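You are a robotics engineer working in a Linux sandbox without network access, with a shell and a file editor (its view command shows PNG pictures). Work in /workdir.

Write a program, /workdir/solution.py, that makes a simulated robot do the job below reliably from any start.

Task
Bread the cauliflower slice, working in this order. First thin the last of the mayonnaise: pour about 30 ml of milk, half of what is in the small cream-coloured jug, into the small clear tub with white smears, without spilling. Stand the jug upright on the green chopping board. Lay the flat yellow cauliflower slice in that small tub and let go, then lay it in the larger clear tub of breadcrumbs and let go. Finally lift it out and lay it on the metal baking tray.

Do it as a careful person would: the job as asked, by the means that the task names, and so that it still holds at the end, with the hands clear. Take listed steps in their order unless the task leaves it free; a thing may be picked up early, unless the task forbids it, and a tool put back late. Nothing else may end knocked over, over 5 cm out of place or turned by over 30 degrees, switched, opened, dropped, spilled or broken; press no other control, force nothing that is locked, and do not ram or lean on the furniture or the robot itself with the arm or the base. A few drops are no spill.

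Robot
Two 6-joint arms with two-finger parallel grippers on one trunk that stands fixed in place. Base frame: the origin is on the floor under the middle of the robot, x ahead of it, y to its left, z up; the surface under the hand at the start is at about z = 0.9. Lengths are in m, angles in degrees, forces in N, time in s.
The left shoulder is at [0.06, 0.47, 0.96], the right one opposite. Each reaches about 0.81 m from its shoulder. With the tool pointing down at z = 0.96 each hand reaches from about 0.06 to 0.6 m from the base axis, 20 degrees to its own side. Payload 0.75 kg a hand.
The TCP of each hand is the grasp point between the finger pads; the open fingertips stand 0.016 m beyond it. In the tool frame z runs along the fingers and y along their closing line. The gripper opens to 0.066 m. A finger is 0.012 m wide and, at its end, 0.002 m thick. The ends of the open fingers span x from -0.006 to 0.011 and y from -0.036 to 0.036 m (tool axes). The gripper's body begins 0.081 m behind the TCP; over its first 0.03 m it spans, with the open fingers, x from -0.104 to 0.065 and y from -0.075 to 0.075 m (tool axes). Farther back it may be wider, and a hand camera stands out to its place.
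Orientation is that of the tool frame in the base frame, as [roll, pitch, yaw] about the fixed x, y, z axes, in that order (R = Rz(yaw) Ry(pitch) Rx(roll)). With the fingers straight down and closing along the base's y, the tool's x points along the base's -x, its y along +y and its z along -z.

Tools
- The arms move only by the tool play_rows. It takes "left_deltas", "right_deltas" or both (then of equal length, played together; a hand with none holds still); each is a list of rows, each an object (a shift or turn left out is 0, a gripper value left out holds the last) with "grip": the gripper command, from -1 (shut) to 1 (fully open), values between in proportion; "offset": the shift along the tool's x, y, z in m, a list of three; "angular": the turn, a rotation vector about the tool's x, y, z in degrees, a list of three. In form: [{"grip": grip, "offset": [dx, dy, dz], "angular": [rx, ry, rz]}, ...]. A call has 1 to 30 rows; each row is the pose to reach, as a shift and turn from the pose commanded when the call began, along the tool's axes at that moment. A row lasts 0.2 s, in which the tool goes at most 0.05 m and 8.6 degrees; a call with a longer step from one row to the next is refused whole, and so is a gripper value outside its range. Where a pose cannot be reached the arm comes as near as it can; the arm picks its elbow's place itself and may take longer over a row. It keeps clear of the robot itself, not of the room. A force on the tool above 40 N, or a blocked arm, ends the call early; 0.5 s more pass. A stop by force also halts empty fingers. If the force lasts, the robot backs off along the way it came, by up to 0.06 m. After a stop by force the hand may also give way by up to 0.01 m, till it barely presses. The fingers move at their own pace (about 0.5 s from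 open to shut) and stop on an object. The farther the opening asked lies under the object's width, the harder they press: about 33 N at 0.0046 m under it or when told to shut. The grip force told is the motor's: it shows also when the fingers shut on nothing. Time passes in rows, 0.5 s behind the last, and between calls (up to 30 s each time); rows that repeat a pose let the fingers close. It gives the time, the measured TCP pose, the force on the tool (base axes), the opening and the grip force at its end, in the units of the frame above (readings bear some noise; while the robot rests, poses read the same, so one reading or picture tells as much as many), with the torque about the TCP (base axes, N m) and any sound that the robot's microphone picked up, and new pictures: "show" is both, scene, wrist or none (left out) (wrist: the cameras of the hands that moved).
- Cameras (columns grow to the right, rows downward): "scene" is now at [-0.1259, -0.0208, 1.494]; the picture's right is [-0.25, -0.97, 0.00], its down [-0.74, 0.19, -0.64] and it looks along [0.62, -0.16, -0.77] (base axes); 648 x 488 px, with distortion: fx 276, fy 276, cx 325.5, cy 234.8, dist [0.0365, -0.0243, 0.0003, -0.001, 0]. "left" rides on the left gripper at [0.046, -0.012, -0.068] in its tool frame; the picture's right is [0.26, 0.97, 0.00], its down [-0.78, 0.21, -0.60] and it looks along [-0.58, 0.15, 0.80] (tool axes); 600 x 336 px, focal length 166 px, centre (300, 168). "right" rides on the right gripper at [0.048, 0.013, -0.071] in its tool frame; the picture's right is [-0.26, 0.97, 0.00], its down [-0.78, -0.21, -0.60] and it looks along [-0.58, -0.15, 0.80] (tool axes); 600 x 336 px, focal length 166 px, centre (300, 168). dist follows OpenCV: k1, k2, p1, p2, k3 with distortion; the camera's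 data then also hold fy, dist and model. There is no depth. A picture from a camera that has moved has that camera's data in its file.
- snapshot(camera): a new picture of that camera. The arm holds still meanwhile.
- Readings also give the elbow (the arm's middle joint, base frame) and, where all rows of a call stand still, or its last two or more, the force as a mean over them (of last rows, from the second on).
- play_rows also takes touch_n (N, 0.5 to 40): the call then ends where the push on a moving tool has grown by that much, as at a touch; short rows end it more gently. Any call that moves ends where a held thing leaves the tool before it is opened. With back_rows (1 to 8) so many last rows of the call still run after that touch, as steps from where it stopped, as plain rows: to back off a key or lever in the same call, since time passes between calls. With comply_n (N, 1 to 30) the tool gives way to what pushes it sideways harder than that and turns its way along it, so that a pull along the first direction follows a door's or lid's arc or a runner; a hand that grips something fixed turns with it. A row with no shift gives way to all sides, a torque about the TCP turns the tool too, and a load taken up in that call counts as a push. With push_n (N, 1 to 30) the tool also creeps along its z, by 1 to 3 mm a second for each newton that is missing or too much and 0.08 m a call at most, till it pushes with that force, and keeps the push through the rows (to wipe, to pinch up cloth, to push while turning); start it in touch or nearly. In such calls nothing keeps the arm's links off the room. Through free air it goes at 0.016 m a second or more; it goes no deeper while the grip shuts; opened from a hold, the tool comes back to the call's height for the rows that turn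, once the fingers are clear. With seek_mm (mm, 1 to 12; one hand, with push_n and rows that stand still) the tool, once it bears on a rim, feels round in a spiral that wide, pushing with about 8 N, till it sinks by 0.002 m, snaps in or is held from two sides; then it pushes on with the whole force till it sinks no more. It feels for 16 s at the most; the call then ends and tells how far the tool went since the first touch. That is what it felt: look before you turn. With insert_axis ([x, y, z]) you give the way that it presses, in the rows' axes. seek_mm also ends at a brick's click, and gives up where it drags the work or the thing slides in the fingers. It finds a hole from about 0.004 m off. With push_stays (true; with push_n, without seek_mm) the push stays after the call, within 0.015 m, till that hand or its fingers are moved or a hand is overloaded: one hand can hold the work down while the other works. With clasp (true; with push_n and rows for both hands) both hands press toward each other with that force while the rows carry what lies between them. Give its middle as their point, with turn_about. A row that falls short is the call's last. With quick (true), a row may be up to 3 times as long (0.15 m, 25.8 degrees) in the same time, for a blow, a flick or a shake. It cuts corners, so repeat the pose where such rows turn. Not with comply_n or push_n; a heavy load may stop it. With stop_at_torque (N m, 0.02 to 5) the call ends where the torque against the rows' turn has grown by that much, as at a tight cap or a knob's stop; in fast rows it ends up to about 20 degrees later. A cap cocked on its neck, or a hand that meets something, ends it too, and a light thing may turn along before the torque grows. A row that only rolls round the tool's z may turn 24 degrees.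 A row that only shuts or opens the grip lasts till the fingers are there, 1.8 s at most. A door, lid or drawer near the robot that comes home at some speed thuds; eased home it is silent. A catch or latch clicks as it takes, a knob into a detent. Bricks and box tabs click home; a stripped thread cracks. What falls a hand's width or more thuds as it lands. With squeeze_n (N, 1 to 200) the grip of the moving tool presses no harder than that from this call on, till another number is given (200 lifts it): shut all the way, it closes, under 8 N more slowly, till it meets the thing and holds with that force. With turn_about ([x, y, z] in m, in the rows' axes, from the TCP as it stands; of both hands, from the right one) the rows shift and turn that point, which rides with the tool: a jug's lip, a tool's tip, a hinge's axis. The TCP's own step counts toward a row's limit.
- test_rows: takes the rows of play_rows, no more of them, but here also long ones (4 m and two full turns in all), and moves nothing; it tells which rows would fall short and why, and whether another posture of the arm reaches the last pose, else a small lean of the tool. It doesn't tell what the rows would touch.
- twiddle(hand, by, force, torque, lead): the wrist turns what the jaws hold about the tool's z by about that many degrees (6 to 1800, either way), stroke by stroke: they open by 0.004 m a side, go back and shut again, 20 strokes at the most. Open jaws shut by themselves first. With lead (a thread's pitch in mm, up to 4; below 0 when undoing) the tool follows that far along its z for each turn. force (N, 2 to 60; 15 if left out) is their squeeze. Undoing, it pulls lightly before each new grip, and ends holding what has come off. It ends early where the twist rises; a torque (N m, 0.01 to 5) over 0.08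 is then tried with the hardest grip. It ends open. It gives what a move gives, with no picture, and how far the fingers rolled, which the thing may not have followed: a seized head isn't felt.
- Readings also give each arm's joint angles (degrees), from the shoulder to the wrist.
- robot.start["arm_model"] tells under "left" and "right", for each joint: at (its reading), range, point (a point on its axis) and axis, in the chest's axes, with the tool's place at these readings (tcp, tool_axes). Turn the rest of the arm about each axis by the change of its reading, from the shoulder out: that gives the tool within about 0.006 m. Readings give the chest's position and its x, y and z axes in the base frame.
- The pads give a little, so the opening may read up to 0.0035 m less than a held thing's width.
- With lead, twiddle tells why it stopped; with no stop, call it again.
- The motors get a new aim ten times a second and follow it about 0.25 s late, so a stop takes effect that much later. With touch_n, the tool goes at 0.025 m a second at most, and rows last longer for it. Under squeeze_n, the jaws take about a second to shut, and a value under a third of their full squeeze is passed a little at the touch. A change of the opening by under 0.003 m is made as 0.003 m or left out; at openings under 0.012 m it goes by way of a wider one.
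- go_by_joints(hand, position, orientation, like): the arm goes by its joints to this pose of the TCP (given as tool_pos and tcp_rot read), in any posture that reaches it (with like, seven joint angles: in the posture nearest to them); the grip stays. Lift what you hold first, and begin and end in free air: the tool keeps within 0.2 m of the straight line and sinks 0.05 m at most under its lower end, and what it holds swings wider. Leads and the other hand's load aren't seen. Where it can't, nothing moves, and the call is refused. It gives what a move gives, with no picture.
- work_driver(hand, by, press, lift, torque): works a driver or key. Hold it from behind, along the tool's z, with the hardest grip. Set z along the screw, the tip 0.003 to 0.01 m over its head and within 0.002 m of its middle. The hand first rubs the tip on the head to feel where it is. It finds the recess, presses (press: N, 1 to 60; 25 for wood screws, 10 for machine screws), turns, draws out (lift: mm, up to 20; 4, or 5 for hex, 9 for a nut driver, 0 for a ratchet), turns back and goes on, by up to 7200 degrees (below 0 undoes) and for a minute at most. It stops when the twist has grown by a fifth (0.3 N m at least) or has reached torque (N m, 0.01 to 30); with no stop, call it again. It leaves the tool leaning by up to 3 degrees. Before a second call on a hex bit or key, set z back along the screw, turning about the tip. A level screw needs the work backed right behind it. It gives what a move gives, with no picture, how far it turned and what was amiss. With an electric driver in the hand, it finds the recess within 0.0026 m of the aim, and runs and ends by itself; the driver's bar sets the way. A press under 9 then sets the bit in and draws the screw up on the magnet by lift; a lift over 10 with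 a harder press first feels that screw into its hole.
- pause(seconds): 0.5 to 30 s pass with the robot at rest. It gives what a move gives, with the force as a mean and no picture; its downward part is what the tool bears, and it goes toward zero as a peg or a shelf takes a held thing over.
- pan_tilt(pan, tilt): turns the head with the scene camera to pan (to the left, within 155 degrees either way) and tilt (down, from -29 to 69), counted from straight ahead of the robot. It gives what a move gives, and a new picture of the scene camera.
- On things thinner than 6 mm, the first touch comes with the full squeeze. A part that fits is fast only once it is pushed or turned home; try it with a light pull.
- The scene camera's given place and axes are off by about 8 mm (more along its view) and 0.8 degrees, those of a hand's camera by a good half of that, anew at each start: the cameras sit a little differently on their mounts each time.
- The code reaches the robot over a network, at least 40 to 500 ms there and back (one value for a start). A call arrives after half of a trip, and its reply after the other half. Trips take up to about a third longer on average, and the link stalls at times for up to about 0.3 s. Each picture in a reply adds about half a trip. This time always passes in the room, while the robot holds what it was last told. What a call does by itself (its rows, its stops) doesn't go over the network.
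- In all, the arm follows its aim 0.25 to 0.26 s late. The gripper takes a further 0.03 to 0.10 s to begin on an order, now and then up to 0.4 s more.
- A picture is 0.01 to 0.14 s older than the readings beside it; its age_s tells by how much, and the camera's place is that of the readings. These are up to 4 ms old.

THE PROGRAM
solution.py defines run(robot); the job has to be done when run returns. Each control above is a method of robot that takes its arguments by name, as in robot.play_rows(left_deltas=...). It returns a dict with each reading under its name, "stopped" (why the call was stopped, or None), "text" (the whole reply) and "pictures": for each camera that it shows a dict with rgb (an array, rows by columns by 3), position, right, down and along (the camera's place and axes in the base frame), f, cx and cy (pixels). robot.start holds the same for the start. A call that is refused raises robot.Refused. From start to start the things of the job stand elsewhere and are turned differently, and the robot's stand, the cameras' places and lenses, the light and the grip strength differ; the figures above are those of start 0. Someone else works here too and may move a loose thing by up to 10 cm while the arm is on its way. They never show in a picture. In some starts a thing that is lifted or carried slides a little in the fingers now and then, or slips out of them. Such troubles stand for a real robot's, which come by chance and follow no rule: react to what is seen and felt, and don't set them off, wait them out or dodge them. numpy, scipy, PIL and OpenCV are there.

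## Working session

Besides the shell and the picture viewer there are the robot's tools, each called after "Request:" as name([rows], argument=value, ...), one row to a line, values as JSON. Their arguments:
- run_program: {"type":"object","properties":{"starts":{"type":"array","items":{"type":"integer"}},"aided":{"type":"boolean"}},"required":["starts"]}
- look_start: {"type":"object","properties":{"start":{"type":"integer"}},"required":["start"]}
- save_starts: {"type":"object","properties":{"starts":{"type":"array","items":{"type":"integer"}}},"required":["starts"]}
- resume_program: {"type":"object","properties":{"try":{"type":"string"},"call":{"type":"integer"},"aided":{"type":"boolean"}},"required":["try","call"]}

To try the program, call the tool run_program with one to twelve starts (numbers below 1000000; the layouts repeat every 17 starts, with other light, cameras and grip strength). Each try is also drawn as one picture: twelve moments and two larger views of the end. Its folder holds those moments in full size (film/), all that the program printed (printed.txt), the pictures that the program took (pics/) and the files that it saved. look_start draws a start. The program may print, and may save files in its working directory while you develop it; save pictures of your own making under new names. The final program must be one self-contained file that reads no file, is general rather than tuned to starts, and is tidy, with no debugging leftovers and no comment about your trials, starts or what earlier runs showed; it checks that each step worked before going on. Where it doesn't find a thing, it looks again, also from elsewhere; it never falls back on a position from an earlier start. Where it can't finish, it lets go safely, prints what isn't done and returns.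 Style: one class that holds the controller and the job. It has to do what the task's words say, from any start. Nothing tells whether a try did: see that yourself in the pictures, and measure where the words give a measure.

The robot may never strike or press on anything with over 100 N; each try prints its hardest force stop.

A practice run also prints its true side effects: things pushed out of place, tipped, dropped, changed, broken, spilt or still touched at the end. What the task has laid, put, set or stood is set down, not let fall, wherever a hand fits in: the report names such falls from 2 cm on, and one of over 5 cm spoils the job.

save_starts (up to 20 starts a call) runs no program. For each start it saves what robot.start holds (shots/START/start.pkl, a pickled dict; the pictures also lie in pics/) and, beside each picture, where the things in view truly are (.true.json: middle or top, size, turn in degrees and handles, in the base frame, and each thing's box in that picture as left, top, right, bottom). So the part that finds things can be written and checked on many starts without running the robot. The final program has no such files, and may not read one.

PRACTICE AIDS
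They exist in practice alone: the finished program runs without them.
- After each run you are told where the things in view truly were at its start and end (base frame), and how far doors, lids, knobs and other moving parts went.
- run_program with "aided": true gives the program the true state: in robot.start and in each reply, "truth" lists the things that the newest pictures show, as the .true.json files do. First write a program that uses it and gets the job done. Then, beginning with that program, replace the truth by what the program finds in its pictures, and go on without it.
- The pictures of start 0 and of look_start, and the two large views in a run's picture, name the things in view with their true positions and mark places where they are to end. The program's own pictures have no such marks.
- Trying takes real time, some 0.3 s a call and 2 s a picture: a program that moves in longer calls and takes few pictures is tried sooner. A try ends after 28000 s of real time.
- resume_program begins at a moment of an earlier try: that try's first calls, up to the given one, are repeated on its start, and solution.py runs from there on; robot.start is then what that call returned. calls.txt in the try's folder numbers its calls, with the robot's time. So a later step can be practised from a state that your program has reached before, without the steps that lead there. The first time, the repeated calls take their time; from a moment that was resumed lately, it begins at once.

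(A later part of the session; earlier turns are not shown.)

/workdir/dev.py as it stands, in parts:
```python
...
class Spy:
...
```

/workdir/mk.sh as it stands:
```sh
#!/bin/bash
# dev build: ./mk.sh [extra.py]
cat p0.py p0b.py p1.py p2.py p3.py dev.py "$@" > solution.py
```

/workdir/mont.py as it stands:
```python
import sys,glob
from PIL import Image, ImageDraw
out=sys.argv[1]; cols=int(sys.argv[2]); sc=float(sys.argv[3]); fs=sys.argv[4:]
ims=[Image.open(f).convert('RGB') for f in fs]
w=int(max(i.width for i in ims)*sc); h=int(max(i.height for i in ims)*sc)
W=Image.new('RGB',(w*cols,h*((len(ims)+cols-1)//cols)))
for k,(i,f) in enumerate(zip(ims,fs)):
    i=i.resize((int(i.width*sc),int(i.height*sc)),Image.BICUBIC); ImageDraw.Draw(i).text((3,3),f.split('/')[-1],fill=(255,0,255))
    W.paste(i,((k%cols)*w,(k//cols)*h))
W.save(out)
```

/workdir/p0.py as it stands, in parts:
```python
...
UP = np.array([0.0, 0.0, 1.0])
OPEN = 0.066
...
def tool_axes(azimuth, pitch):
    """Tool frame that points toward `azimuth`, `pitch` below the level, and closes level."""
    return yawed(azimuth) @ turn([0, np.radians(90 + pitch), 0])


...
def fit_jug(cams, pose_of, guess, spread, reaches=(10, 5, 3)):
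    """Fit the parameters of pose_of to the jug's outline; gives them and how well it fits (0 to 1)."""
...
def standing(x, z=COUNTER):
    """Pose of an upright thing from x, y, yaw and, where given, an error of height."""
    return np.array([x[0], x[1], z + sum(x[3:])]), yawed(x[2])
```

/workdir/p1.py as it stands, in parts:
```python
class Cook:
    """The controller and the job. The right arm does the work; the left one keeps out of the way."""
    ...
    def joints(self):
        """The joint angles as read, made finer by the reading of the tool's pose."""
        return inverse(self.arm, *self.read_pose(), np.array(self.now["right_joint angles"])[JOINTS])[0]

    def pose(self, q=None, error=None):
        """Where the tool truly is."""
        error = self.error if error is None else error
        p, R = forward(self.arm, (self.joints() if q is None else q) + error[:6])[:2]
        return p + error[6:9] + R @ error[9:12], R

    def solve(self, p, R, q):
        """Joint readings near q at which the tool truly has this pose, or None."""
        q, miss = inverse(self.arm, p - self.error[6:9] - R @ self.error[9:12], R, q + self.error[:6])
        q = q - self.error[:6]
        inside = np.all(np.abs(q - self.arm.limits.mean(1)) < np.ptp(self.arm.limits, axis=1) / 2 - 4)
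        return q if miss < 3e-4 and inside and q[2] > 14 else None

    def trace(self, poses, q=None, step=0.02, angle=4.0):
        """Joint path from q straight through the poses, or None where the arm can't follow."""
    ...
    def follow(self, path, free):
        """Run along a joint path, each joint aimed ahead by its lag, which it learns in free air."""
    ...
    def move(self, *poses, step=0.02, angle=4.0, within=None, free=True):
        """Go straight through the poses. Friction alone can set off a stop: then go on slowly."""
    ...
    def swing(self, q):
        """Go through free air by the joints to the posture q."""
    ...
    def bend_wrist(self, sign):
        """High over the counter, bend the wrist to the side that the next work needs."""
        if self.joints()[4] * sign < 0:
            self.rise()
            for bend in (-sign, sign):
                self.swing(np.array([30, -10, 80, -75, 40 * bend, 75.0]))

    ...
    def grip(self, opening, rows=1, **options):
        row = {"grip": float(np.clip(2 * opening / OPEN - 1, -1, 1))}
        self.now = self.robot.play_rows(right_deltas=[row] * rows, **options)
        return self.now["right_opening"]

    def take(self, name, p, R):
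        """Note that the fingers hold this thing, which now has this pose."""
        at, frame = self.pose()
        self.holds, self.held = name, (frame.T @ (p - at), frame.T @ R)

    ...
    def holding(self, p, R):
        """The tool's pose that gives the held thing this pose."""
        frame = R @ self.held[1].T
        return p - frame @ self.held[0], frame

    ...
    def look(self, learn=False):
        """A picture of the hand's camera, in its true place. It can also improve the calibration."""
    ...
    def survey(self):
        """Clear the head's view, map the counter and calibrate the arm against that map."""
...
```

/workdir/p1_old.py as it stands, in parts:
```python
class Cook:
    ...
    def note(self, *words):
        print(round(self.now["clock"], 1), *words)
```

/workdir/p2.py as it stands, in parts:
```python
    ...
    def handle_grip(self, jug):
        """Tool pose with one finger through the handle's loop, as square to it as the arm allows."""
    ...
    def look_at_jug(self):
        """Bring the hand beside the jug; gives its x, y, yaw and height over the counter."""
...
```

```bash
cd /workdir && cat > x11.py <<'E'

def neck_grip(c, jug, skew=0, pitch=25):
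    R = tool_axes(jug[2] + 180 + skew, pitch)
    return standing(jug)[0] + 0.083 * UP - R @ [0.0025, 0, 0.002], R

def truth(c, name='milk jug'):
    t=[t for t in c.robot.snapshot(camera='scene')['truth'] if t['name']==name]
    return t and (t[0]['centre'],t[0]['yaw'],t[0]['tilt'])

def run(robot):
    c=Cook(Spy(robot)); c.survey(); c.grip(OPEN); jug=c.look_at_jug(); c.grip(0.032)
    for back, spread in ((0.11, [0.008, 0.008, 5, 0.003]), (0.075, [0.005, 0.005, 2, 0.003])):
        p, R = c.handle_grip(jug)
        c.move((p - back * R[:, 2] + 0.6 * (back - 0.075) * UP, R), step=0.012)
        jug, fit = fit_jug([c.look()], standing, jug, np.array(spread))
        c.note("jug", jug.round(4), round(fit, 2))
    p, R = c.handle_grip(jug)
    c.move((p - 0.04 * R[:, 2], R), step=0.008, within=0.0015)
    c.move((p, R), step=0.006, within=0.0015)
    c.grip(0, rows=4, squeeze_n=200); c.note("grip", c.now["right_opening"])
    c.take("jug", *standing(jug))
    Y=-105
    c.move(*[c.holding(*standing(np.r_[jug[:2],y,jug[3]+0.015])) for y in np.linspace(jug[2],Y,9)],step=0.005,angle=1.5)
    c.note('turned',c.joints().round(),truth(c)); c.look()
    jug[2]=Y
    p,R=c.holding(*standing(jug))
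    c.move((p,R),step=0.004,free=False); c.holds=None
    p=c.pose()[0]
    c.grip(0.032, rows=3)
    c.move((p - 0.02 * R[:, 2], R), (p - 0.075 * R[:, 2], R), step=0.006)
    c.note('released',truth(c))
    c.bend_wrist(1); c.grip(OPEN)
    p,R=neck_grip(c,jug)
    c.swing(c.solve(p-0.11*R[:,2]+0.07*UP,R,np.array([20,10,75,60,60,-100.])))
    c.note("==== STEP", 1)
    for k in range(8):
        for back, spread in ((0.11, [0.008, 0.008, 5, 0.003]), (0.075, [0.005, 0.005, 2, 0.003]))[k>0:]:
            p, R = neck_grip(c,jug)
            c.move((p - back * R[:, 2] + 0.6 * (back - 0.075) * UP, R), step=0.012)
            jug, fit = fit_jug([c.look()], standing, jug, np.array(spread))
            c.note("jug", jug.round(4), round(fit, 2))
        p, R = neck_grip(c,jug)
        c.move((p - 0.045 * R[:, 2], R), step=0.008, within=0.0015)
        c.move((p, R), step=0.006, within=0.0015)
        c.note('at',((c.pose()[0]-p)@R*1000).round(1),c.joints().round(),truth(c) if k==0 else '')
        if k==0: c.look()
        c.grip(0, rows=4, squeeze_n=200); c.note("grip", c.now["right_opening"],c.now["right_grip_force"])
        done=c.follow(c.trace([(p+0.075*UP,R)],None,0.008),True)
        t=truth(c)
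        print('LIFT',k,done,c.now['right_opening'],t); c.note('LIFT',k,done,c.now['right_opening'],t)
        if k==0 or not done: c.look()
        if not done or c.now['right_opening']<0.05:
            c.grip(OPEN,rows=3)
            if t and t[2]>10: return
            c.move((p - 0.11 * R[:, 2] + 0.04 * UP, R), step=0.012)
            jug, fit = fit_jug([c.look()], standing, jug, np.array([0.015,0.015,15,0.003]))
            continue
        c.move((p+0.02*UP,R),step=0.012)
        c.move((p-0.003*UP,R),step=0.005,free=False)
        c.grip(OPEN,rows=3)
E
./mk.sh x11.py
```

```text
(no output)
```

Request:
run_program(starts=[43,47,48,54,52,41], aided=true)

```text
start 43: the program ran to its end; ended at 276 s after 146 calls; force stops 0; side effects: none; picture: runs/024_start43/film.png
truly, at the start (base frame, m): milk jug middle [0.518, -0.14, 0.95], turned 0.0 degrees; mayonnaise tub middle [0.424, -0.279, 0.92], turned 173.0 degrees; chopping board top [0.488, 0.159, 0.907], turned 2.0 degrees; narrow cauliflower slice middle [0.283, -0.084, 0.908], turned -25.0 degrees; mayo tub top [0.424, -0.279, 0.904], turned 173.0 degrees; crumb tub top [0.332, -0.525, 0.904], turned 173.0 degrees; tray top [0.67, -0.35, 0.904], turned -90.0 degrees; crumb tub middle [0.332, -0.525, 0.926], turned 173.0 degrees; top right drawer unit drawer middle [0.459, -0.5, 0.781], slid to 0.0 (shut 0.0, open 0.475); baking tray middle [0.67, -0.35, 0.909], turned -90.0 degrees; chopping board middle [0.488, 0.159, 0.903], turned 2.0 degrees
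truly, at the end (base frame, m): milk jug middle [0.504, -0.112, 0.95], turned -104.0 degrees; mayonnaise tub middle [0.424, -0.279, 0.92], turned 173.0 degrees; chopping board top [0.488, 0.159, 0.907], turned 2.0 degrees; narrow cauliflower slice middle [0.283, -0.084, 0.908], turned -25.0 degrees; mayo tub top [0.424, -0.279, 0.904], turned 173.0 degrees; crumb tub top [0.332, -0.525, 0.904], turned 173.0 degrees; herb jar middle [0.73, -0.05, 0.967], turned -90.0 degrees; herb jar lid middle [0.73, -0.05, 1.028], turned -90.0 degrees; chopping board middle [0.488, 0.159, 0.903], turned 2.0 degrees; baking tray middle [0.67, -0.35, 0.909], turned -90.0 degrees; topping canister lid middle [0.827, -0.021, 1.011], turned -70.0 degrees; grated topping canister middle [0.827, -0.021, 0.956], turned -70.0 degrees; kitchen scale tare button middle [0.534, 0.755, 0.919], slid to -0.0 (shut 0.0, open 0.002); spare lid middle [0.85, 0.056, 0.906], turned -90.0 degrees; breadcrumb canister middle [0.9, -0.23, 0.96], turned -100.0 degrees; breadcrumb canister lid middle [0.9, -0.23, 1.019], turned -100.0 degrees
truly, parts that move: top right drawer unit drawer slides from 0 (shut) to 475 (open) mm: 0 at the start, 0 to 0 on the way, 0 at the end; kitchen scale tare button slides from 0 (shut) to 2 (open) mm: -0 at the start, -0 to -0 on the way, -0 at the end
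129.5 STOP stopped in row 9 (right hand): the held thing left the tool; the commanded pose is now the measured one [-0.3, 1.3, 0.1] 0.0 [ 22.  16.  93.  70.  51. -95.]
LIFT 0 False 0.0 ([0.491, -0.152, 0.95], -105.0, 0)
LIFT 1 True 0.0592 ([0.49, -0.152, 1.018], -105.0, 0)
LIFT 2 True 0.0572 ([0.492, -0.149, 1.013], -104.0, 10)
LIFT 3 True 0.058 ([0.494, -0.139, 1.018], -104.0, 3)
LIFT 4 True 0.0578 ([0.495, -0.137, 1.017], -104.0, 5)
LIFT 5 True 0.0576 ([0.498, -0.135, 1.017], -104.0, 6)
LIFT 6 True 0.0572 ([0.5, -0.127, 1.015], -104.0, 13)
LIFT 7 True 0.0578 ([0.503, -0.116, 1.016], -103.0, 7)

start 47: the program crashed; ended at 65 s after 30 calls; force stops 0; side effects: milk jug is still touched; picture: runs/024_start47/film.png
truly, at the start (base frame, m): milk jug middle [0.518, -0.04, 0.95], turned 0.0 degrees; mayonnaise tub middle [0.405, -0.182, 0.92], turned -4.0 degrees; chopping board top [0.358, 0.309, 0.907], turned -176.0 degrees; narrow cauliflower slice middle [0.39, -0.009, 0.908], turned -106.0 degrees; mayo tub top [0.405, -0.182, 0.904], turned -4.0 degrees; crumb tub top [0.342, -0.428, 0.904], turned 54.0 degrees; tray top [0.67, -0.25, 0.904], turned -90.0 degrees; chopping board middle [0.358, 0.309, 0.903], turned -176.0 degrees; crumb tub middle [0.342, -0.428, 0.926], turned 54.0 degrees; baking tray middle [0.67, -0.25, 0.909], turned -90.0 degrees
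truly, at the end (base frame, m): milk jug middle [0.518, -0.04, 0.952], turned -3.0 degrees; mayonnaise tub middle [0.405, -0.182, 0.92], turned -4.0 degrees; chopping board top [0.358, 0.309, 0.907], turned -176.0 degrees; narrow cauliflower slice middle [0.39, -0.009, 0.908], turned -106.0 degrees; mayo tub top [0.405, -0.182, 0.904], turned -4.0 degrees; crumb tub top [0.342, -0.428, 0.904], turned 54.0 degrees; tray top [0.67, -0.25, 0.904], turned -90.0 degrees; herb jar middle [0.73, 0.05, 0.967], turned -90.0 degrees; herb jar lid middle [0.73, 0.05, 1.028], turned -90.0 degrees; baking tray middle [0.67, -0.25, 0.909], turned -90.0 degrees; grated topping canister middle [0.827, 0.079, 0.956], turned -70.0 degrees; topping canister lid middle [0.827, 0.079, 1.011], turned -70.0 degrees; spare lid middle [0.85, 0.156, 0.906], turned -90.0 degrees; breadcrumb canister middle [0.9, -0.13, 0.96], turned -100.0 degrees; breadcrumb canister lid middle [0.9, -0.13, 1.019], turned -100.0 degrees; jar of pasta sauce middle [0.87, -0.24, 0.979], turned -80.0 degrees
truly, parts that move: kitchen scale tare button slides from 0 (shut) to 2 (open) mm: -0 at the start, -0 to -0 on the way, -0 at the end; top right drawer unit drawer slides from 0 (shut) to 475 (open) mm: 0 at the start, 0 to 0 on the way, 0 at the end
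Traceback (most recent call last):
  File "solution.py", line 1278, in run
    c.move(*[c.holding(*standing(np.r_[jug[:2],y,jug[3]+0.015])) for y in np.linspace(jug[2],Y,9)],step=0.005,angle=1.5)
    ~~~~~~^^^^^^^^^^^^^^^^^^^^^^^^^^^^^^^^^^^^^^^^^^^^^^^^^^^^^^^^^^^^^^^^^^^^^^^^^^^^^^^^^^^^^^^^^^^^^^^^^^^^^^^^^^^^^^
  File "solution.py", line 630, in move
    raise RuntimeError("a place that the arm needs is out of its reach")
RuntimeError: a place that the arm needs is out of its reach

start 48: the program ran to its end; ended at 241 s after 140 calls; force stops 0; side effects: none; picture: runs/024_start48/film.png
truly, at the start (base frame, m): milk jug middle [0.518, -0.04, 0.95], turned 0.0 degrees; mayonnaise tub middle [0.42, -0.17, 0.92], turned -90.0 degrees; chopping board top [0.464, 0.231, 0.907], turned 8.0 degrees; narrow cauliflower slice middle [0.311, -0.012, 0.908], turned -153.0 degrees; mayo tub top [0.42, -0.17, 0.904], turned -90.0 degrees; crumb tub top [0.35, -0.386, 0.904], turned -74.0 degrees; tray top [0.67, -0.25, 0.904], turned -90.0 degrees; crumb tub middle [0.35, -0.386, 0.926], turned -74.0 degrees; chopping board middle [0.464, 0.231, 0.903], turned 8.0 degrees; baking tray middle [0.67, -0.25, 0.909], turned -90.0 degrees; top right drawer unit drawer middle [0.459, -0.4, 0.781], slid to 0.0 (shut 0.0, open 0.475)
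truly, at the end (base frame, m): milk jug middle [0.476, -0.068, 0.95], turned -108.0 degrees; mayonnaise tub middle [0.415, -0.177, 0.92], turned -91.0 degrees; chopping board top [0.464, 0.231, 0.907], turned 8.0 degrees; narrow cauliflower slice middle [0.311, -0.012, 0.908], turned -153.0 degrees; mayo tub top [0.415, -0.177, 0.904], turned -91.0 degrees; crumb tub top [0.35, -0.386, 0.904], turned -74.0 degrees; herb jar middle [0.73, 0.05, 0.967], turned -90.0 degrees; herb jar lid middle [0.73, 0.05, 1.028], turned -90.0 degrees; baking tray middle [0.67, -0.25, 0.909], turned -90.0 degrees; chopping board middle [0.464, 0.231, 0.903], turned 8.0 degrees; crumb tub middle [0.35, -0.386, 0.926], turned -74.0 degrees; topping canister lid middle [0.827, 0.078, 1.011], turned -70.0 degrees; grated topping canister middle [0.827, 0.078, 0.956], turned -70.0 degrees; top right drawer unit drawer middle [0.459, -0.4, 0.781], slid to 0.0 (shut 0.0, open 0.475); breadcrumb canister middle [0.9, -0.13, 0.96], turned -100.0 degrees; breadcrumb canister lid middle [0.9, -0.13, 1.019], turned -100.0 degrees
truly, parts that move: top right drawer unit drawer slides from 0 (shut) to 475 (open) mm: 0 at the start, 0 to 0 on the way, 0 at the end; kitchen scale tare button slides from 0 (shut) to 2 (open) mm: -0 at the start, -0 to -0 on the way, -0 at the end
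LIFT 0 True 0.0594 ([0.488, -0.062, 1.018], -107.0, 1)
LIFT 1 True 0.0572 ([0.484, -0.064, 1.017], -110.0, 2)
LIFT 2 True 0.0587 ([0.483, -0.063, 1.019], -110.0, 0)
LIFT 3 True 0.0583 ([0.483, -0.063, 1.019], -110.0, 0)
LIFT 4 True 0.0581 ([0.481, -0.064, 1.021], -110.0, 0)
LIFT 5 True 0.0592 ([0.481, -0.066, 1.02], -110.0, 1)
LIFT 6 True 0.0603 ([0.479, -0.067, 0.996], -109.0, 3)
LIFT 7 True 0.0583 ([0.477, -0.068, 1.017], -108.0, 2)

start 54: the program ran to its end; ended at 267 s after 137 calls; force stops 0; side effects: none; picture: runs/024_start54/film.png
truly, at the start (base frame, m): milk jug middle [0.518, -0.04, 0.95], turned 0.0 degrees; mayonnaise tub middle [0.301, -0.177, 0.92], turned 111.0 degrees; chopping board top [0.348, 0.293, 0.907], turned 178.0 degrees; narrow cauliflower slice middle [0.278, 0.003, 0.908], turned -2.0 degrees; mayo tub top [0.301, -0.177, 0.904], turned 111.0 degrees; crumb tub top [0.354, -0.407, 0.904], turned -88.0 degrees; tray top [0.67, -0.25, 0.904], turned -90.0 degrees; crumb tub middle [0.354, -0.407, 0.926], turned -88.0 degrees; chopping board middle [0.348, 0.293, 0.903], turned 178.0 degrees; top right drawer unit drawer middle [0.459, -0.4, 0.781], slid to 0.0 (shut 0.0, open 0.475)
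truly, at the end (base frame, m): milk jug middle [0.495, -0.064, 0.95], turned -105.0 degrees; mayonnaise tub middle [0.301, -0.177, 0.92], turned 111.0 degrees; chopping board top [0.348, 0.293, 0.907], turned 178.0 degrees; narrow cauliflower slice middle [0.278, 0.003, 0.908], turned -2.0 degrees; mayo tub top [0.301, -0.177, 0.904], turned 111.0 degrees; crumb tub top [0.354, -0.407, 0.904], turned -88.0 degrees; herb jar middle [0.73, 0.05, 0.967], turned -90.0 degrees; herb jar lid middle [0.73, 0.05, 1.028], turned -90.0 degrees; baking tray middle [0.67, -0.25, 0.909], turned -90.0 degrees; topping canister lid middle [0.827, 0.079, 1.011], turned -70.0 degrees; grated topping canister middle [0.827, 0.079, 0.956], turned -70.0 degrees; chopping board middle [0.348, 0.293, 0.903], turned 178.0 degrees; crumb tub middle [0.354, -0.407, 0.926], turned -88.0 degrees; breadcrumb canister lid middle [0.9, -0.13, 1.019], turned -100.0 degrees; breadcrumb canister middle [0.9, -0.13, 0.96], turned -100.0 degrees; top right drawer unit drawer middle [0.459, -0.4, 0.781], slid to 0.0 (shut 0.0, open 0.475)
truly, parts that move: top right drawer unit drawer slides from 0 (shut) to 475 (open) mm: 0 at the start, 0 to 0 on the way, 0 at the end; kitchen scale tare button slides from 0 (shut) to 2 (open) mm: -0 at the start, -0 to -0 on the way, -0 at the end
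LIFT 0 True 0.059 ([0.494, -0.059, 1.021], -103.0, 0)
LIFT 1 True 0.0583 ([0.494, -0.06, 1.019], -103.0, 0)
LIFT 2 True 0.0588 ([0.493, -0.061, 1.021], -104.0, 1)
LIFT 3 True 0.0583 ([0.491, -0.061, 1.018], -103.0, 0)
LIFT 4 True 0.0581 ([0.493, -0.062, 1.02], -104.0, 1)
LIFT 5 True 0.0583 ([0.494, -0.062, 1.02], -104.0, 1)
LIFT 6 True 0.0581 ([0.493, -0.063, 1.019], -104.0, 1)
LIFT 7 True 0.0581 ([0.494, -0.065, 1.019], -105.0, 0)

start 52: the program ran to its end; ended at 253 s after 144 calls; force stops 0; side effects: none; picture: runs/024_start52/film.png
truly, at the start (base frame, m): milk jug middle [0.518, -0.09, 0.95], turned 0.0 degrees; mayonnaise tub middle [0.388, -0.246, 0.92], turned -84.0 degrees; chopping board top [0.404, 0.243, 0.907], turned -79.0 degrees; narrow cauliflower slice middle [0.386, -0.063, 0.908], turned -120.0 degrees; mayo tub top [0.388, -0.246, 0.904], turned -84.0 degrees; crumb tub top [0.362, -0.522, 0.904], turned -123.0 degrees; tray top [0.67, -0.3, 0.904], turned -90.0 degrees; crumb tub middle [0.362, -0.522, 0.926], turned -123.0 degrees; chopping board middle [0.404, 0.243, 0.903], turned -79.0 degrees; baking tray middle [0.67, -0.3, 0.909], turned -90.0 degrees; top right drawer unit drawer middle [0.459, -0.45, 0.781], slid to 0.0 (shut 0.0, open 0.475)
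truly, at the end (base frame, m): milk jug middle [0.483, -0.111, 0.95], turned -96.0 degrees; mayonnaise tub middle [0.388, -0.246, 0.92], turned -84.0 degrees; chopping board top [0.404, 0.243, 0.907], turned -79.0 degrees; narrow cauliflower slice middle [0.386, -0.063, 0.908], turned -120.0 degrees; mayo tub top [0.388, -0.246, 0.904], turned -84.0 degrees; crumb tub top [0.362, -0.522, 0.904], turned -123.0 degrees; herb jar middle [0.73, 0.0, 0.967], turned -90.0 degrees; herb jar lid middle [0.73, 0.0, 1.028], turned -90.0 degrees; baking tray middle [0.67, -0.3, 0.909], turned -90.0 degrees; chopping board middle [0.404, 0.243, 0.903], turned -79.0 degrees; topping canister lid middle [0.827, 0.028, 1.011], turned -70.0 degrees; grated topping canister middle [0.827, 0.028, 0.956], turned -70.0 degrees; kitchen scale tare button middle [0.534, 0.805, 0.919], slid to -0.0 (shut 0.0, open 0.002); top right drawer unit drawer middle [0.459, -0.45, 0.781], slid to 0.0 (shut 0.0, open 0.475); spare lid middle [0.85, 0.105, 0.906], turned -90.0 degrees; breadcrumb canister lid middle [0.9, -0.18, 1.019], turned -100.0 degrees
truly, parts that move: top right drawer unit drawer slides from 0 (shut) to 475 (open) mm: 0 at the start, 0 to 0 on the way, 0 at the end; kitchen scale tare button slides from 0 (shut) to 2 (open) mm: -0 at the start, -0 to -0 on the way, -0 at the end
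LIFT 0 True 0.0598 ([0.486, -0.111, 1.017], -99.0, 1)
LIFT 1 True 0.0589 ([0.485, -0.111, 1.02], -99.0, 0)
LIFT 2 True 0.0577 ([0.484, -0.113, 1.016], -100.0, 1)
LIFT 3 True 0.0591 ([0.482, -0.113, 1.02], -99.0, 0)
LIFT 4 True 0.0577 ([0.481, -0.115, 1.017], -100.0, 1)
LIFT 5 True 0.0575 ([0.481, -0.117, 1.018], -100.0, 1)
227.2 STOP stopped in row 10 (right hand): the held thing left the tool; the commanded pose is now the measured one [-1.2, -0.4, 1.2] 0.0 [ 27.  19.  87.  69.  52. -88.]
LIFT 6 False 0.0 ([0.484, -0.11, 0.95], -99.0, 0)
LIFT 7 True 0.0568 ([0.485, -0.114, 1.015], -97.0, 5)

start 41: the program ran to its end; ended at 273 s after 145 calls; force stops 0; side effects: none; picture: runs/024_start41/film.png
truly, at the start (base frame, m): milk jug middle [0.568, -0.14, 0.95], turned 0.0 degrees; mayonnaise tub middle [0.376, -0.294, 0.92], turned 179.0 degrees; chopping board top [0.441, 0.23, 0.907], turned 162.0 degrees; narrow cauliflower slice middle [0.36, -0.097, 0.908], turned 66.0 degrees; mayo tub top [0.376, -0.294, 0.904], turned 179.0 degrees; crumb tub top [0.381, -0.521, 0.904], turned 9.0 degrees; tray top [0.72, -0.35, 0.904], turned -90.0 degrees; crumb tub middle [0.381, -0.521, 0.926], turned 9.0 degrees; chopping board middle [0.441, 0.23, 0.903], turned 162.0 degrees; top right drawer unit drawer middle [0.509, -0.5, 0.781], slid to 0.0 (shut 0.0, open 0.475)
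truly, at the end (base frame, m): milk jug middle [0.533, -0.166, 0.95], turned -102.0 degrees; mayonnaise tub middle [0.376, -0.294, 0.92], turned 179.0 degrees; chopping board top [0.441, 0.23, 0.907], turned 162.0 degrees; narrow cauliflower slice middle [0.36, -0.097, 0.908], turned 66.0 degrees; mayo tub top [0.376, -0.294, 0.904], turned 179.0 degrees; crumb tub top [0.381, -0.521, 0.904], turned 9.0 degrees; herb jar middle [0.78, -0.05, 0.967], turned -90.0 degrees; herb jar lid middle [0.78, -0.05, 1.028], turned -90.0 degrees; baking tray middle [0.72, -0.35, 0.909], turned -90.0 degrees; topping canister lid middle [0.877, -0.021, 1.011], turned -70.0 degrees; grated topping canister middle [0.877, -0.021, 0.956], turned -70.0 degrees; chopping board middle [0.441, 0.23, 0.903], turned 162.0 degrees; top right drawer unit drawer middle [0.509, -0.5, 0.781], slid to 0.0 (shut 0.0, open 0.475); crumb tub middle [0.381, -0.521, 0.926], turned 9.0 degrees; kitchen scale tare button middle [0.584, 0.755, 0.919], slid to -0.0 (shut 0.0, open 0.002); breadcrumb canister lid middle [0.95, -0.23, 1.019], turned -100.0 degrees
truly, parts that move: top right drawer unit drawer slides from 0 (shut) to 475 (open) mm: 0 at the start, 0 to 0 on the way, 0 at the end; kitchen scale tare button slides from 0 (shut) to 2 (open) mm: -0 at the start, -0 to -0 on the way, -0 at the end
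LIFT 0 True 0.0592 ([0.543, -0.162, 1.019], -104.0, 1)
LIFT 1 True 0.0588 ([0.544, -0.16, 1.019], -104.0, 0)
LIFT 2 True 0.0581 ([0.543, -0.16, 1.02], -103.0, 0)
LIFT 3 True 0.0584 ([0.541, -0.163, 1.019], -102.0, 1)
LIFT 4 True 0.0581 ([0.536, -0.164, 1.019], -102.0, 1)
LIFT 5 True 0.0588 ([0.538, -0.164, 1.023], -103.0, 1)
LIFT 6 True 0.0588 ([0.535, -0.164, 1.02], -103.0, 1)
LIFT 7 True 0.0584 ([0.534, -0.165, 1.019], -103.0, 1)
```

```bash
cd /workdir
for s in 43 48; do echo == $s; grep -vE "  it|calib" runs/024_start$s/log.txt | sed -n '/grip/,$p' | cut -c1-150 | head -75; done; ls runs/024_start43/pics/*.png | tr '\n' ' '
```

```text
== 43
73.7 grip 0.0106
      TRUE milk jug [0.514, -0.153, 0.958] -43.0 10 [0.898, 1.018]
      TRUE milk jug [0.499, -0.159, 0.956] -87.0 11 [0.896, 1.017]
      TRUE milk jug [0.49, -0.159, 0.956] -110.0 11 [0.895, 1.017]
92.0 turned [ 52.  20. 102. 101. -59. -80.] ([0.49, -0.159, 0.956], -110.0, 11)
      TRUE milk jug [0.492, -0.158, 0.955] -110.0 9 [0.896, 1.013]
      TRUE milk jug [0.491, -0.159, 0.951] -102.0 2 [0.899, 1.003]
      TRUE milk jug [0.49, -0.16, 0.95] -103.0 0 [0.9, 1.0]
99.8 released ([0.49, -0.16, 0.95], -103.0, 0)
114.6 ==== STEP 1
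   calls 46
116.4 jug [   0.4977   -0.1374 -104.2852    0.0008] 0.92
118.8 jug [   0.4979   -0.1372 -104.6873    0.0004] 0.73
121.1 settled 0 [-1.6 -0.6 -1.1]
123.6 settled 0 [-0.2 -0.6 -2.1]
123.6 at [2.2 0.1 0.3] [  22.   21.   99.   79.   49. -109.] ([0.49, -0.16, 0.95], -103.0, 0)
126.4 grip 0.0592 23.1
      TRUE milk jug [0.491, -0.152, 0.95] -105.0 0 [0.9, 1.0]
129.5 STOP stopped in row 9 (right hand): the held thing left the tool; the commanded pose is now the measured one [-0.3, 1.3, 0.1] 0.0 [ 22.  16.  93
130.6 LIFT 0 False 0.0 ([0.491, -0.152, 0.95], -105.0, 0)
138.8 jug [   0.4992   -0.1303 -102.9936    0.0006] 0.72
141.1 settled 0 [-0.9 -1.  -0.8]
144.6 settled 1 [-0.6 -1.2 -0.4]
144.6 at [ 0.9  0.3 -1. ] [  22.   22.   97.   78.   51. -107.] 
146.4 grip 0.0592 22.6
      TRUE milk jug [0.49, -0.152, 1.018] -105.0 0 [0.967, 1.068]
149.4 LIFT 1 True 0.0592 ([0.49, -0.152, 1.018], -105.0, 0)
      TRUE milk jug [0.488, -0.152, 0.964] -104.0 0 [0.914, 1.014]
      TRUE milk jug [0.491, -0.151, 0.95] -105.0 0 [0.9, 1.001]
157.1 jug [   0.5003   -0.1291 -103.0137   -0.0002] 0.79
160.6 settled 1 [ 1.1  0.  -0.2]
165.2 settled 2 [-0.2 -0.2 -1.9]
165.2 at [1.8 0.2 0.6] [  23.   22.   96.   78.   50. -108.] 
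167.1 grip 0.0596 22.8
      TRUE milk jug [0.492, -0.149, 1.013] -104.0 10 [0.953, 1.073]
170.0 LIFT 2 True 0.0572 ([0.492, -0.149, 1.013], -104.0, 10)
      TRUE milk jug [0.49, -0.149, 0.961] -104.0 10 [0.902, 1.021]
      TRUE milk jug [0.492, -0.149, 0.951] -104.0 9 [0.892, 1.009]
      TRUE milk jug [0.494, -0.141, 0.95] -104.0 0 [0.9, 1.0]
177.9 jug [   0.5025   -0.1187 -103.8043    0.0003] 0.77
181.5 settled 1 [ 0.   0.1 -1.3]
184.1 settled 0 [-0.1 -1.   0.4]
184.1 at [ 0.1 -0.2 -1.1] [  24.   23.   95.   78.   49. -107.] 
185.9 grip 0.0584 22.3
      TRUE milk jug [0.494, -0.139, 1.017] -104.0 3 [0.964, 1.071]
188.8 LIFT 3 True 0.058 ([0.494, -0.139, 1.018], -104.0, 3)
      TRUE milk jug [0.493, -0.14, 0.962] -104.0 3 [0.909, 1.015]
      TRUE milk jug [0.494, -0.14, 0.95] -105.0 2 [0.898, 1.002]
      TRUE milk jug [0.494, -0.138, 0.95] -105.0 0 [0.9, 1.0]
196.8 jug [   0.5035   -0.1154 -102.7117    0.0003] 0.8
200.3 settled 1 [ 0.8 -0.6  0.5]
206.0 settled 3 [-0.3  0.3 -1.9]
206.0 at [1.6 0.3 1.1] [  24.   24.   94.   78.   49. -106.] 
207.9 grip 0.059 23.2
      TRUE milk jug [0.495, -0.137, 1.017] -104.0 5 [0.962, 1.072]
210.8 LIFT 4 True 0.0578 ([0.495, -0.137, 1.017], -104.0, 5)
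      TRUE milk jug [0.495, -0.137, 0.963] -104.0 5 [0.908, 1.018]
      TRUE milk jug [0.496, -0.139, 0.95] -104.0 4 [0.896, 1.005]
      TRUE milk jug [0.497, -0.135, 0.95] -104.0 0 [0.9, 1.0]
218.9 jug [   0.506    -0.1127 -103.124    -0.0003] 0.78
223.5 settled 2 [-0.1  0.2 -0.1]
228.2 settled 2 [ 0.6 -0.1 -0.3]
228.2 at [ 0.2 -0.6  0.1] [  24.   24.   93.   78.   49. -106.] 
230.1 grip 0.0588 23.2
      TRUE milk jug [0.498, -0.135, 1.017] -104.0 6 [0.96, 1.073]
233.0 LIFT 5 True 0.0576 ([0.498, -0.135, 1.017], -104.0, 6)
      TRUE milk jug [0.497, -0.135, 0.962] -104.0 6 [0.906, 1.018]
      TRUE milk jug [0.497, -0.135, 0.95] -104.0 5 [0.895, 1.006]
      TRUE milk jug [0.499, -0.13, 0.95] -104.0 0 [0.9, 1.0]
241.1 jug [   0.5073   -0.1073 -102.9181    0.0001] 0.79
243.6 settled 0 [ 0.1 -0.6  0.9]
247.3 settled 1 [-0.   0.5 -1. ]
247.3 at [0.7 0.1 0.8] [  25.   25.   92.   77.   49. -105.] 
249.1 grip 0.0592 23.5
      TRUE milk jug [0.5, -0.127, 1.014] -104.0 13 [0.953, 1.076]
== 48
62.2 grip 0.0134
      TRUE milk jug [0.514, -0.051, 0.956] -40.0 10 [0.895, 1.017]
      TRUE milk jug [0.5, -0.06, 0.957] -85.0 11 [0.895, 1.018]
      TRUE milk jug [0.491, -0.058, 0.957] -108.0 11 [0.895, 1.019]
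80.1 turned [ 58.  33.  81. 113. -71. -83.] ([0.491, -0.058, 0.957], -108.0, 11)
      TRUE milk jug [0.492, -0.059, 0.955] -108.0 9 [0.896, 1.015]
      TRUE milk jug [0.491, -0.061, 0.954] -105.0 6 [0.897, 1.01]
      TRUE milk jug [0.487, -0.063, 0.95] -106.0 0 [0.9, 1.0]
87.5 released ([0.487, -0.063, 0.95], -106.0, 0)
101.3 ==== STEP 1
   calls 41
102.8 jug [   0.4853   -0.0416 -104.369     0.0031] 0.92
104.7 jug [   0.4854   -0.0415 -105.0168    0.0029] 0.81
108.2 settled 2 [ 0.1  0.6 -0.7]
110.6 settled 0 [-0.2 -1.3 -1.3]
110.6 at [ 1.7 -0.1 -0.7] [ 32.  26.  90.  85.  37. -99.] ([0.487, -0.063, 0.95], -106.0, 0)
112.6 grip 0.0594 20.6
      TRUE milk jug [0.488, -0.062, 1.018] -107.0 1 [0.967, 1.069]
115.4 LIFT 0 True 0.0594 ([0.488, -0.062, 1.018], -107.0, 1)
      TRUE milk jug [0.486, -0.063, 0.965] -106.0 1 [0.915, 1.016]
      TRUE milk jug [0.486, -0.062, 0.95] -106.0 1 [0.9, 1.001]
      TRUE milk jug [0.486, -0.062, 0.95] -106.0 0 [0.9, 1.0]
122.5 jug [   0.4848   -0.0403 -105.095     0.0036] 0.81
125.6 settled 1 [ 0.4 -0.1  1.4]
127.9 settled 0 [-0.3 -0.6 -0.7]
127.9 at [ 0.9  0.2 -0.3] [ 32.  25.  90.  85.  36. -99.] 
129.9 grip 0.0581 20.9
      TRUE milk jug [0.484, -0.064, 1.017] -110.0 2 [0.965, 1.069]
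132.7 LIFT 1 True 0.0572 ([0.484, -0.064, 1.017], -110.0, 2)
      TRUE milk jug [0.482, -0.065, 0.963] -109.0 1 [0.912, 1.015]
      TRUE milk jug [0.483, -0.065, 0.95] -110.0 1 [0.899, 1.002]
      TRUE mayonnaise tub [0.418, -0.173, 0.92] -90.0 0 [0.9, 0.94]
      TRUE milk jug [0.482, -0.064, 0.95] -110.0 0 [0.9, 1.0]
139.6 jug [   0.4821   -0.043  -104.991     0.0031] 0.79
142.3 settled 1 [ 0.3  0.2 -0.6]
144.6 settled 0 [-1.  -0.5  0.3]
144.6 at [ 0.1  0.9 -0.8] [ 32.  25.  91.  85.  36. -99.] 
146.3 grip 0.0587 20.7
      TRUE milk jug [0.483, -0.063, 1.019] -110.0 0 [0.969, 1.07]
149.1 LIFT 2 True 0.0587 ([0.483, -0.063, 1.019], -110.0, 0)
      TRUE milk jug [0.48, -0.065, 0.963] -110.0 1 [0.911, 1.014]
      TRUE milk jug [0.481, -0.063, 0.95] -110.0 0 [0.9, 1.0]
156.2 jug [   0.4811   -0.0424 -104.8081    0.0033] 0.8
158.9 settled 1 [-0.1  0.4 -0.6]
161.2 settled 0 [ 0.5 -0.1  1.2]
161.2 at [-1.1 -0.6 -0.5] [  32.   25.   91.   86.   37. -100.] 
162.9 grip 0.0583 21.1
      TRUE milk jug [0.483, -0.063, 1.019] -110.0 0 [0.968, 1.069]
165.6 LIFT 3 True 0.0583 ([0.483, -0.063, 1.019], -110.0, 0)
      TRUE milk jug [0.48, -0.065, 0.962] -110.0 1 [0.911, 1.013]
      TRUE milk jug [0.48, -0.064, 0.95] -110.0 0 [0.9, 1.0]
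172.5 jug [   0.4802   -0.0427 -104.9468    0.0032] 0.78
175.2 settled 1 [0.2 0.  0.1]
178.6 settled 1 [1.4 0.4 0.6]
178.6 at [-0.9 -1.2  0.4] [  32.   25.   91.   86.   36. -100.] 
180.2 grip 0.0581 21.2
      TRUE milk jug [0.481, -0.065, 1.021] -110.0 0 [0.97, 1.071]
183.2 LIFT 4 True 0.0581 ([0.481, -0.064, 1.021], -110.0, 0)
      TRUE milk jug [0.48, -0.066, 0.963] -110.0 1 [0.912, 1.014]
      TRUE milk jug [0.48, -0.066, 0.95] -110.0 0 [0.9, 1.0]
190.2 jug [   0.4793   -0.0452 -104.2444    0.0029] 0.77
192.9 settled 1 [ 0.6  0.2 -0.4]
196.1 settled 1 [ 0.3 -0.1 -1. ]
196.1 at [ 1.  -0.3  0.4] [  32.   25.   92.   86.   37. -100.] 
197.7 grip 0.0592 20.6
      TRUE milk jug [0.481, -0.066, 1.02] -110.0 1 [0.969, 1.071]
200.4 LIFT 5 True 0.0592 ([0.481, -0.066, 1.02], -110.0, 1)
      TRUE milk jug [0.477, -0.068, 0.963] -110.0 1 [0.912, 1.015]
      TRUE milk jug [0.479, -0.067, 0.95] -110.0 0 [0.9, 1.001]
      TRUE mayonnaise tub [0.416, -0.176, 0.92] -91.0 0 [0.9, 0.94]
207.5 jug [   0.4785   -0.0457 -104.3105    0.0032] 0.82
209.4 settled 0 [-0.7 -1.7 -0.5]
212.5 settled 1 [ 0.4  0.7 -0.2]
212.5 at [-0.2 -0.2  0.8] [  32.   25.   92.   86.   37. -101.] 
214.2 grip 0.0585 21.2
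runs/024_start43/pics/000_left.png runs/024_start43/pics/000_right.png runs/024_start43/pics/000_scene.png runs/024_start43/pics/003_scene.png runs/024_start43/pics/005_right.png runs/024_start43/pics/008_right.png runs/024_start43/pics/011_right.png runs/024_start43/pics/014_scene.png runs/024_start43/pics/019_right.png runs/024_start43/pics/020_scene.png runs/024_start43/pics/024_right.png runs/024_start43/pics/026_right.png runs/024_start43/pics/046_scene.png runs/024_start43/pics/047_right.png runs/024_start43/pics/052_scene.png runs/024_start43/pics/061_right.png runs/024_start43/pics/063_right.png runs/024_start43/pics/067_scene.png runs/024_start43/pics/068_right.png runs/024_start43/pics/073_scene.png runs/024_start43/pics/074_right.png runs/024_start43/pics/077_right.png runs/024_start43/pics/080_right.png runs/024_start43/pics/087_scene.png runs/024_start43/pics/092_right.png runs/024_start43/pics/102_scene.png runs/024_start43/pics/107_right.png runs/024_start43/pics/114_scene.png runs/024_start43/pics/119_right.png runs/024_start43/pics/130_scene.png runs/024_start43/pics/135_right.png runs/024_start43/pics/145_scene.png runs/024_start43/pics/150_right.png runs/024_start43/pics/157_scene.png runs/024_start43/pics/162_right.png runs/024_start43/pics/168_scene.png 
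```

View /workdir/runs/024_start48/film.png

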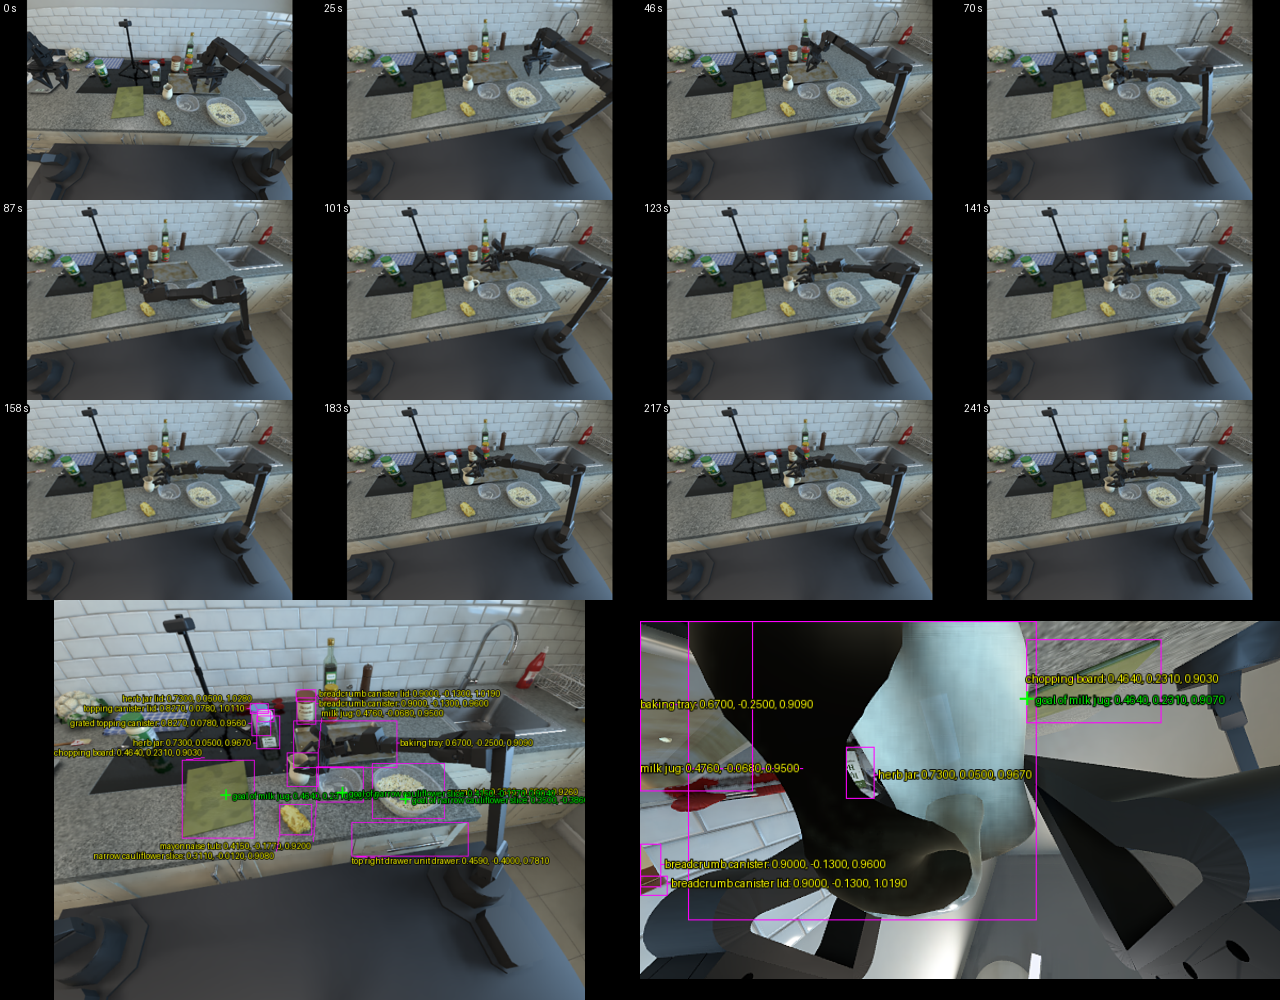

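```bash
cd /workdir && ls runs/024_start48/pics/*.png | tr '\n' ' ' | sed 's#runs/024_start48/pics/##g'; python3 mont.py v/s024.png 3 1 runs/024_start43/pics/061_right.png runs/024_start43/pics/063_right.png runs/024_start43/pics/068_right.png runs/024_start43/pics/074_right.png $(ls runs/024_start48/pics/*right.png | sed -n '11,12p')
```

```text
000_left.png 000_right.png 000_scene.png 003_scene.png 005_right.png 008_right.png 011_right.png 014_scene.png 019_right.png 020_scene.png 024_right.png 026_right.png 039_scene.png 040_right.png 045_scene.png 054_right.png 056_right.png 062_scene.png 063_right.png 066_scene.png 067_right.png 073_right.png 080_scene.png 085_right.png 093_scene.png 098_right.png 105_scene.png 110_right.png 118_scene.png 123_right.png 131_scene.png 136_right.png 143_scene.png 148_right.png 158_scene.png 
```

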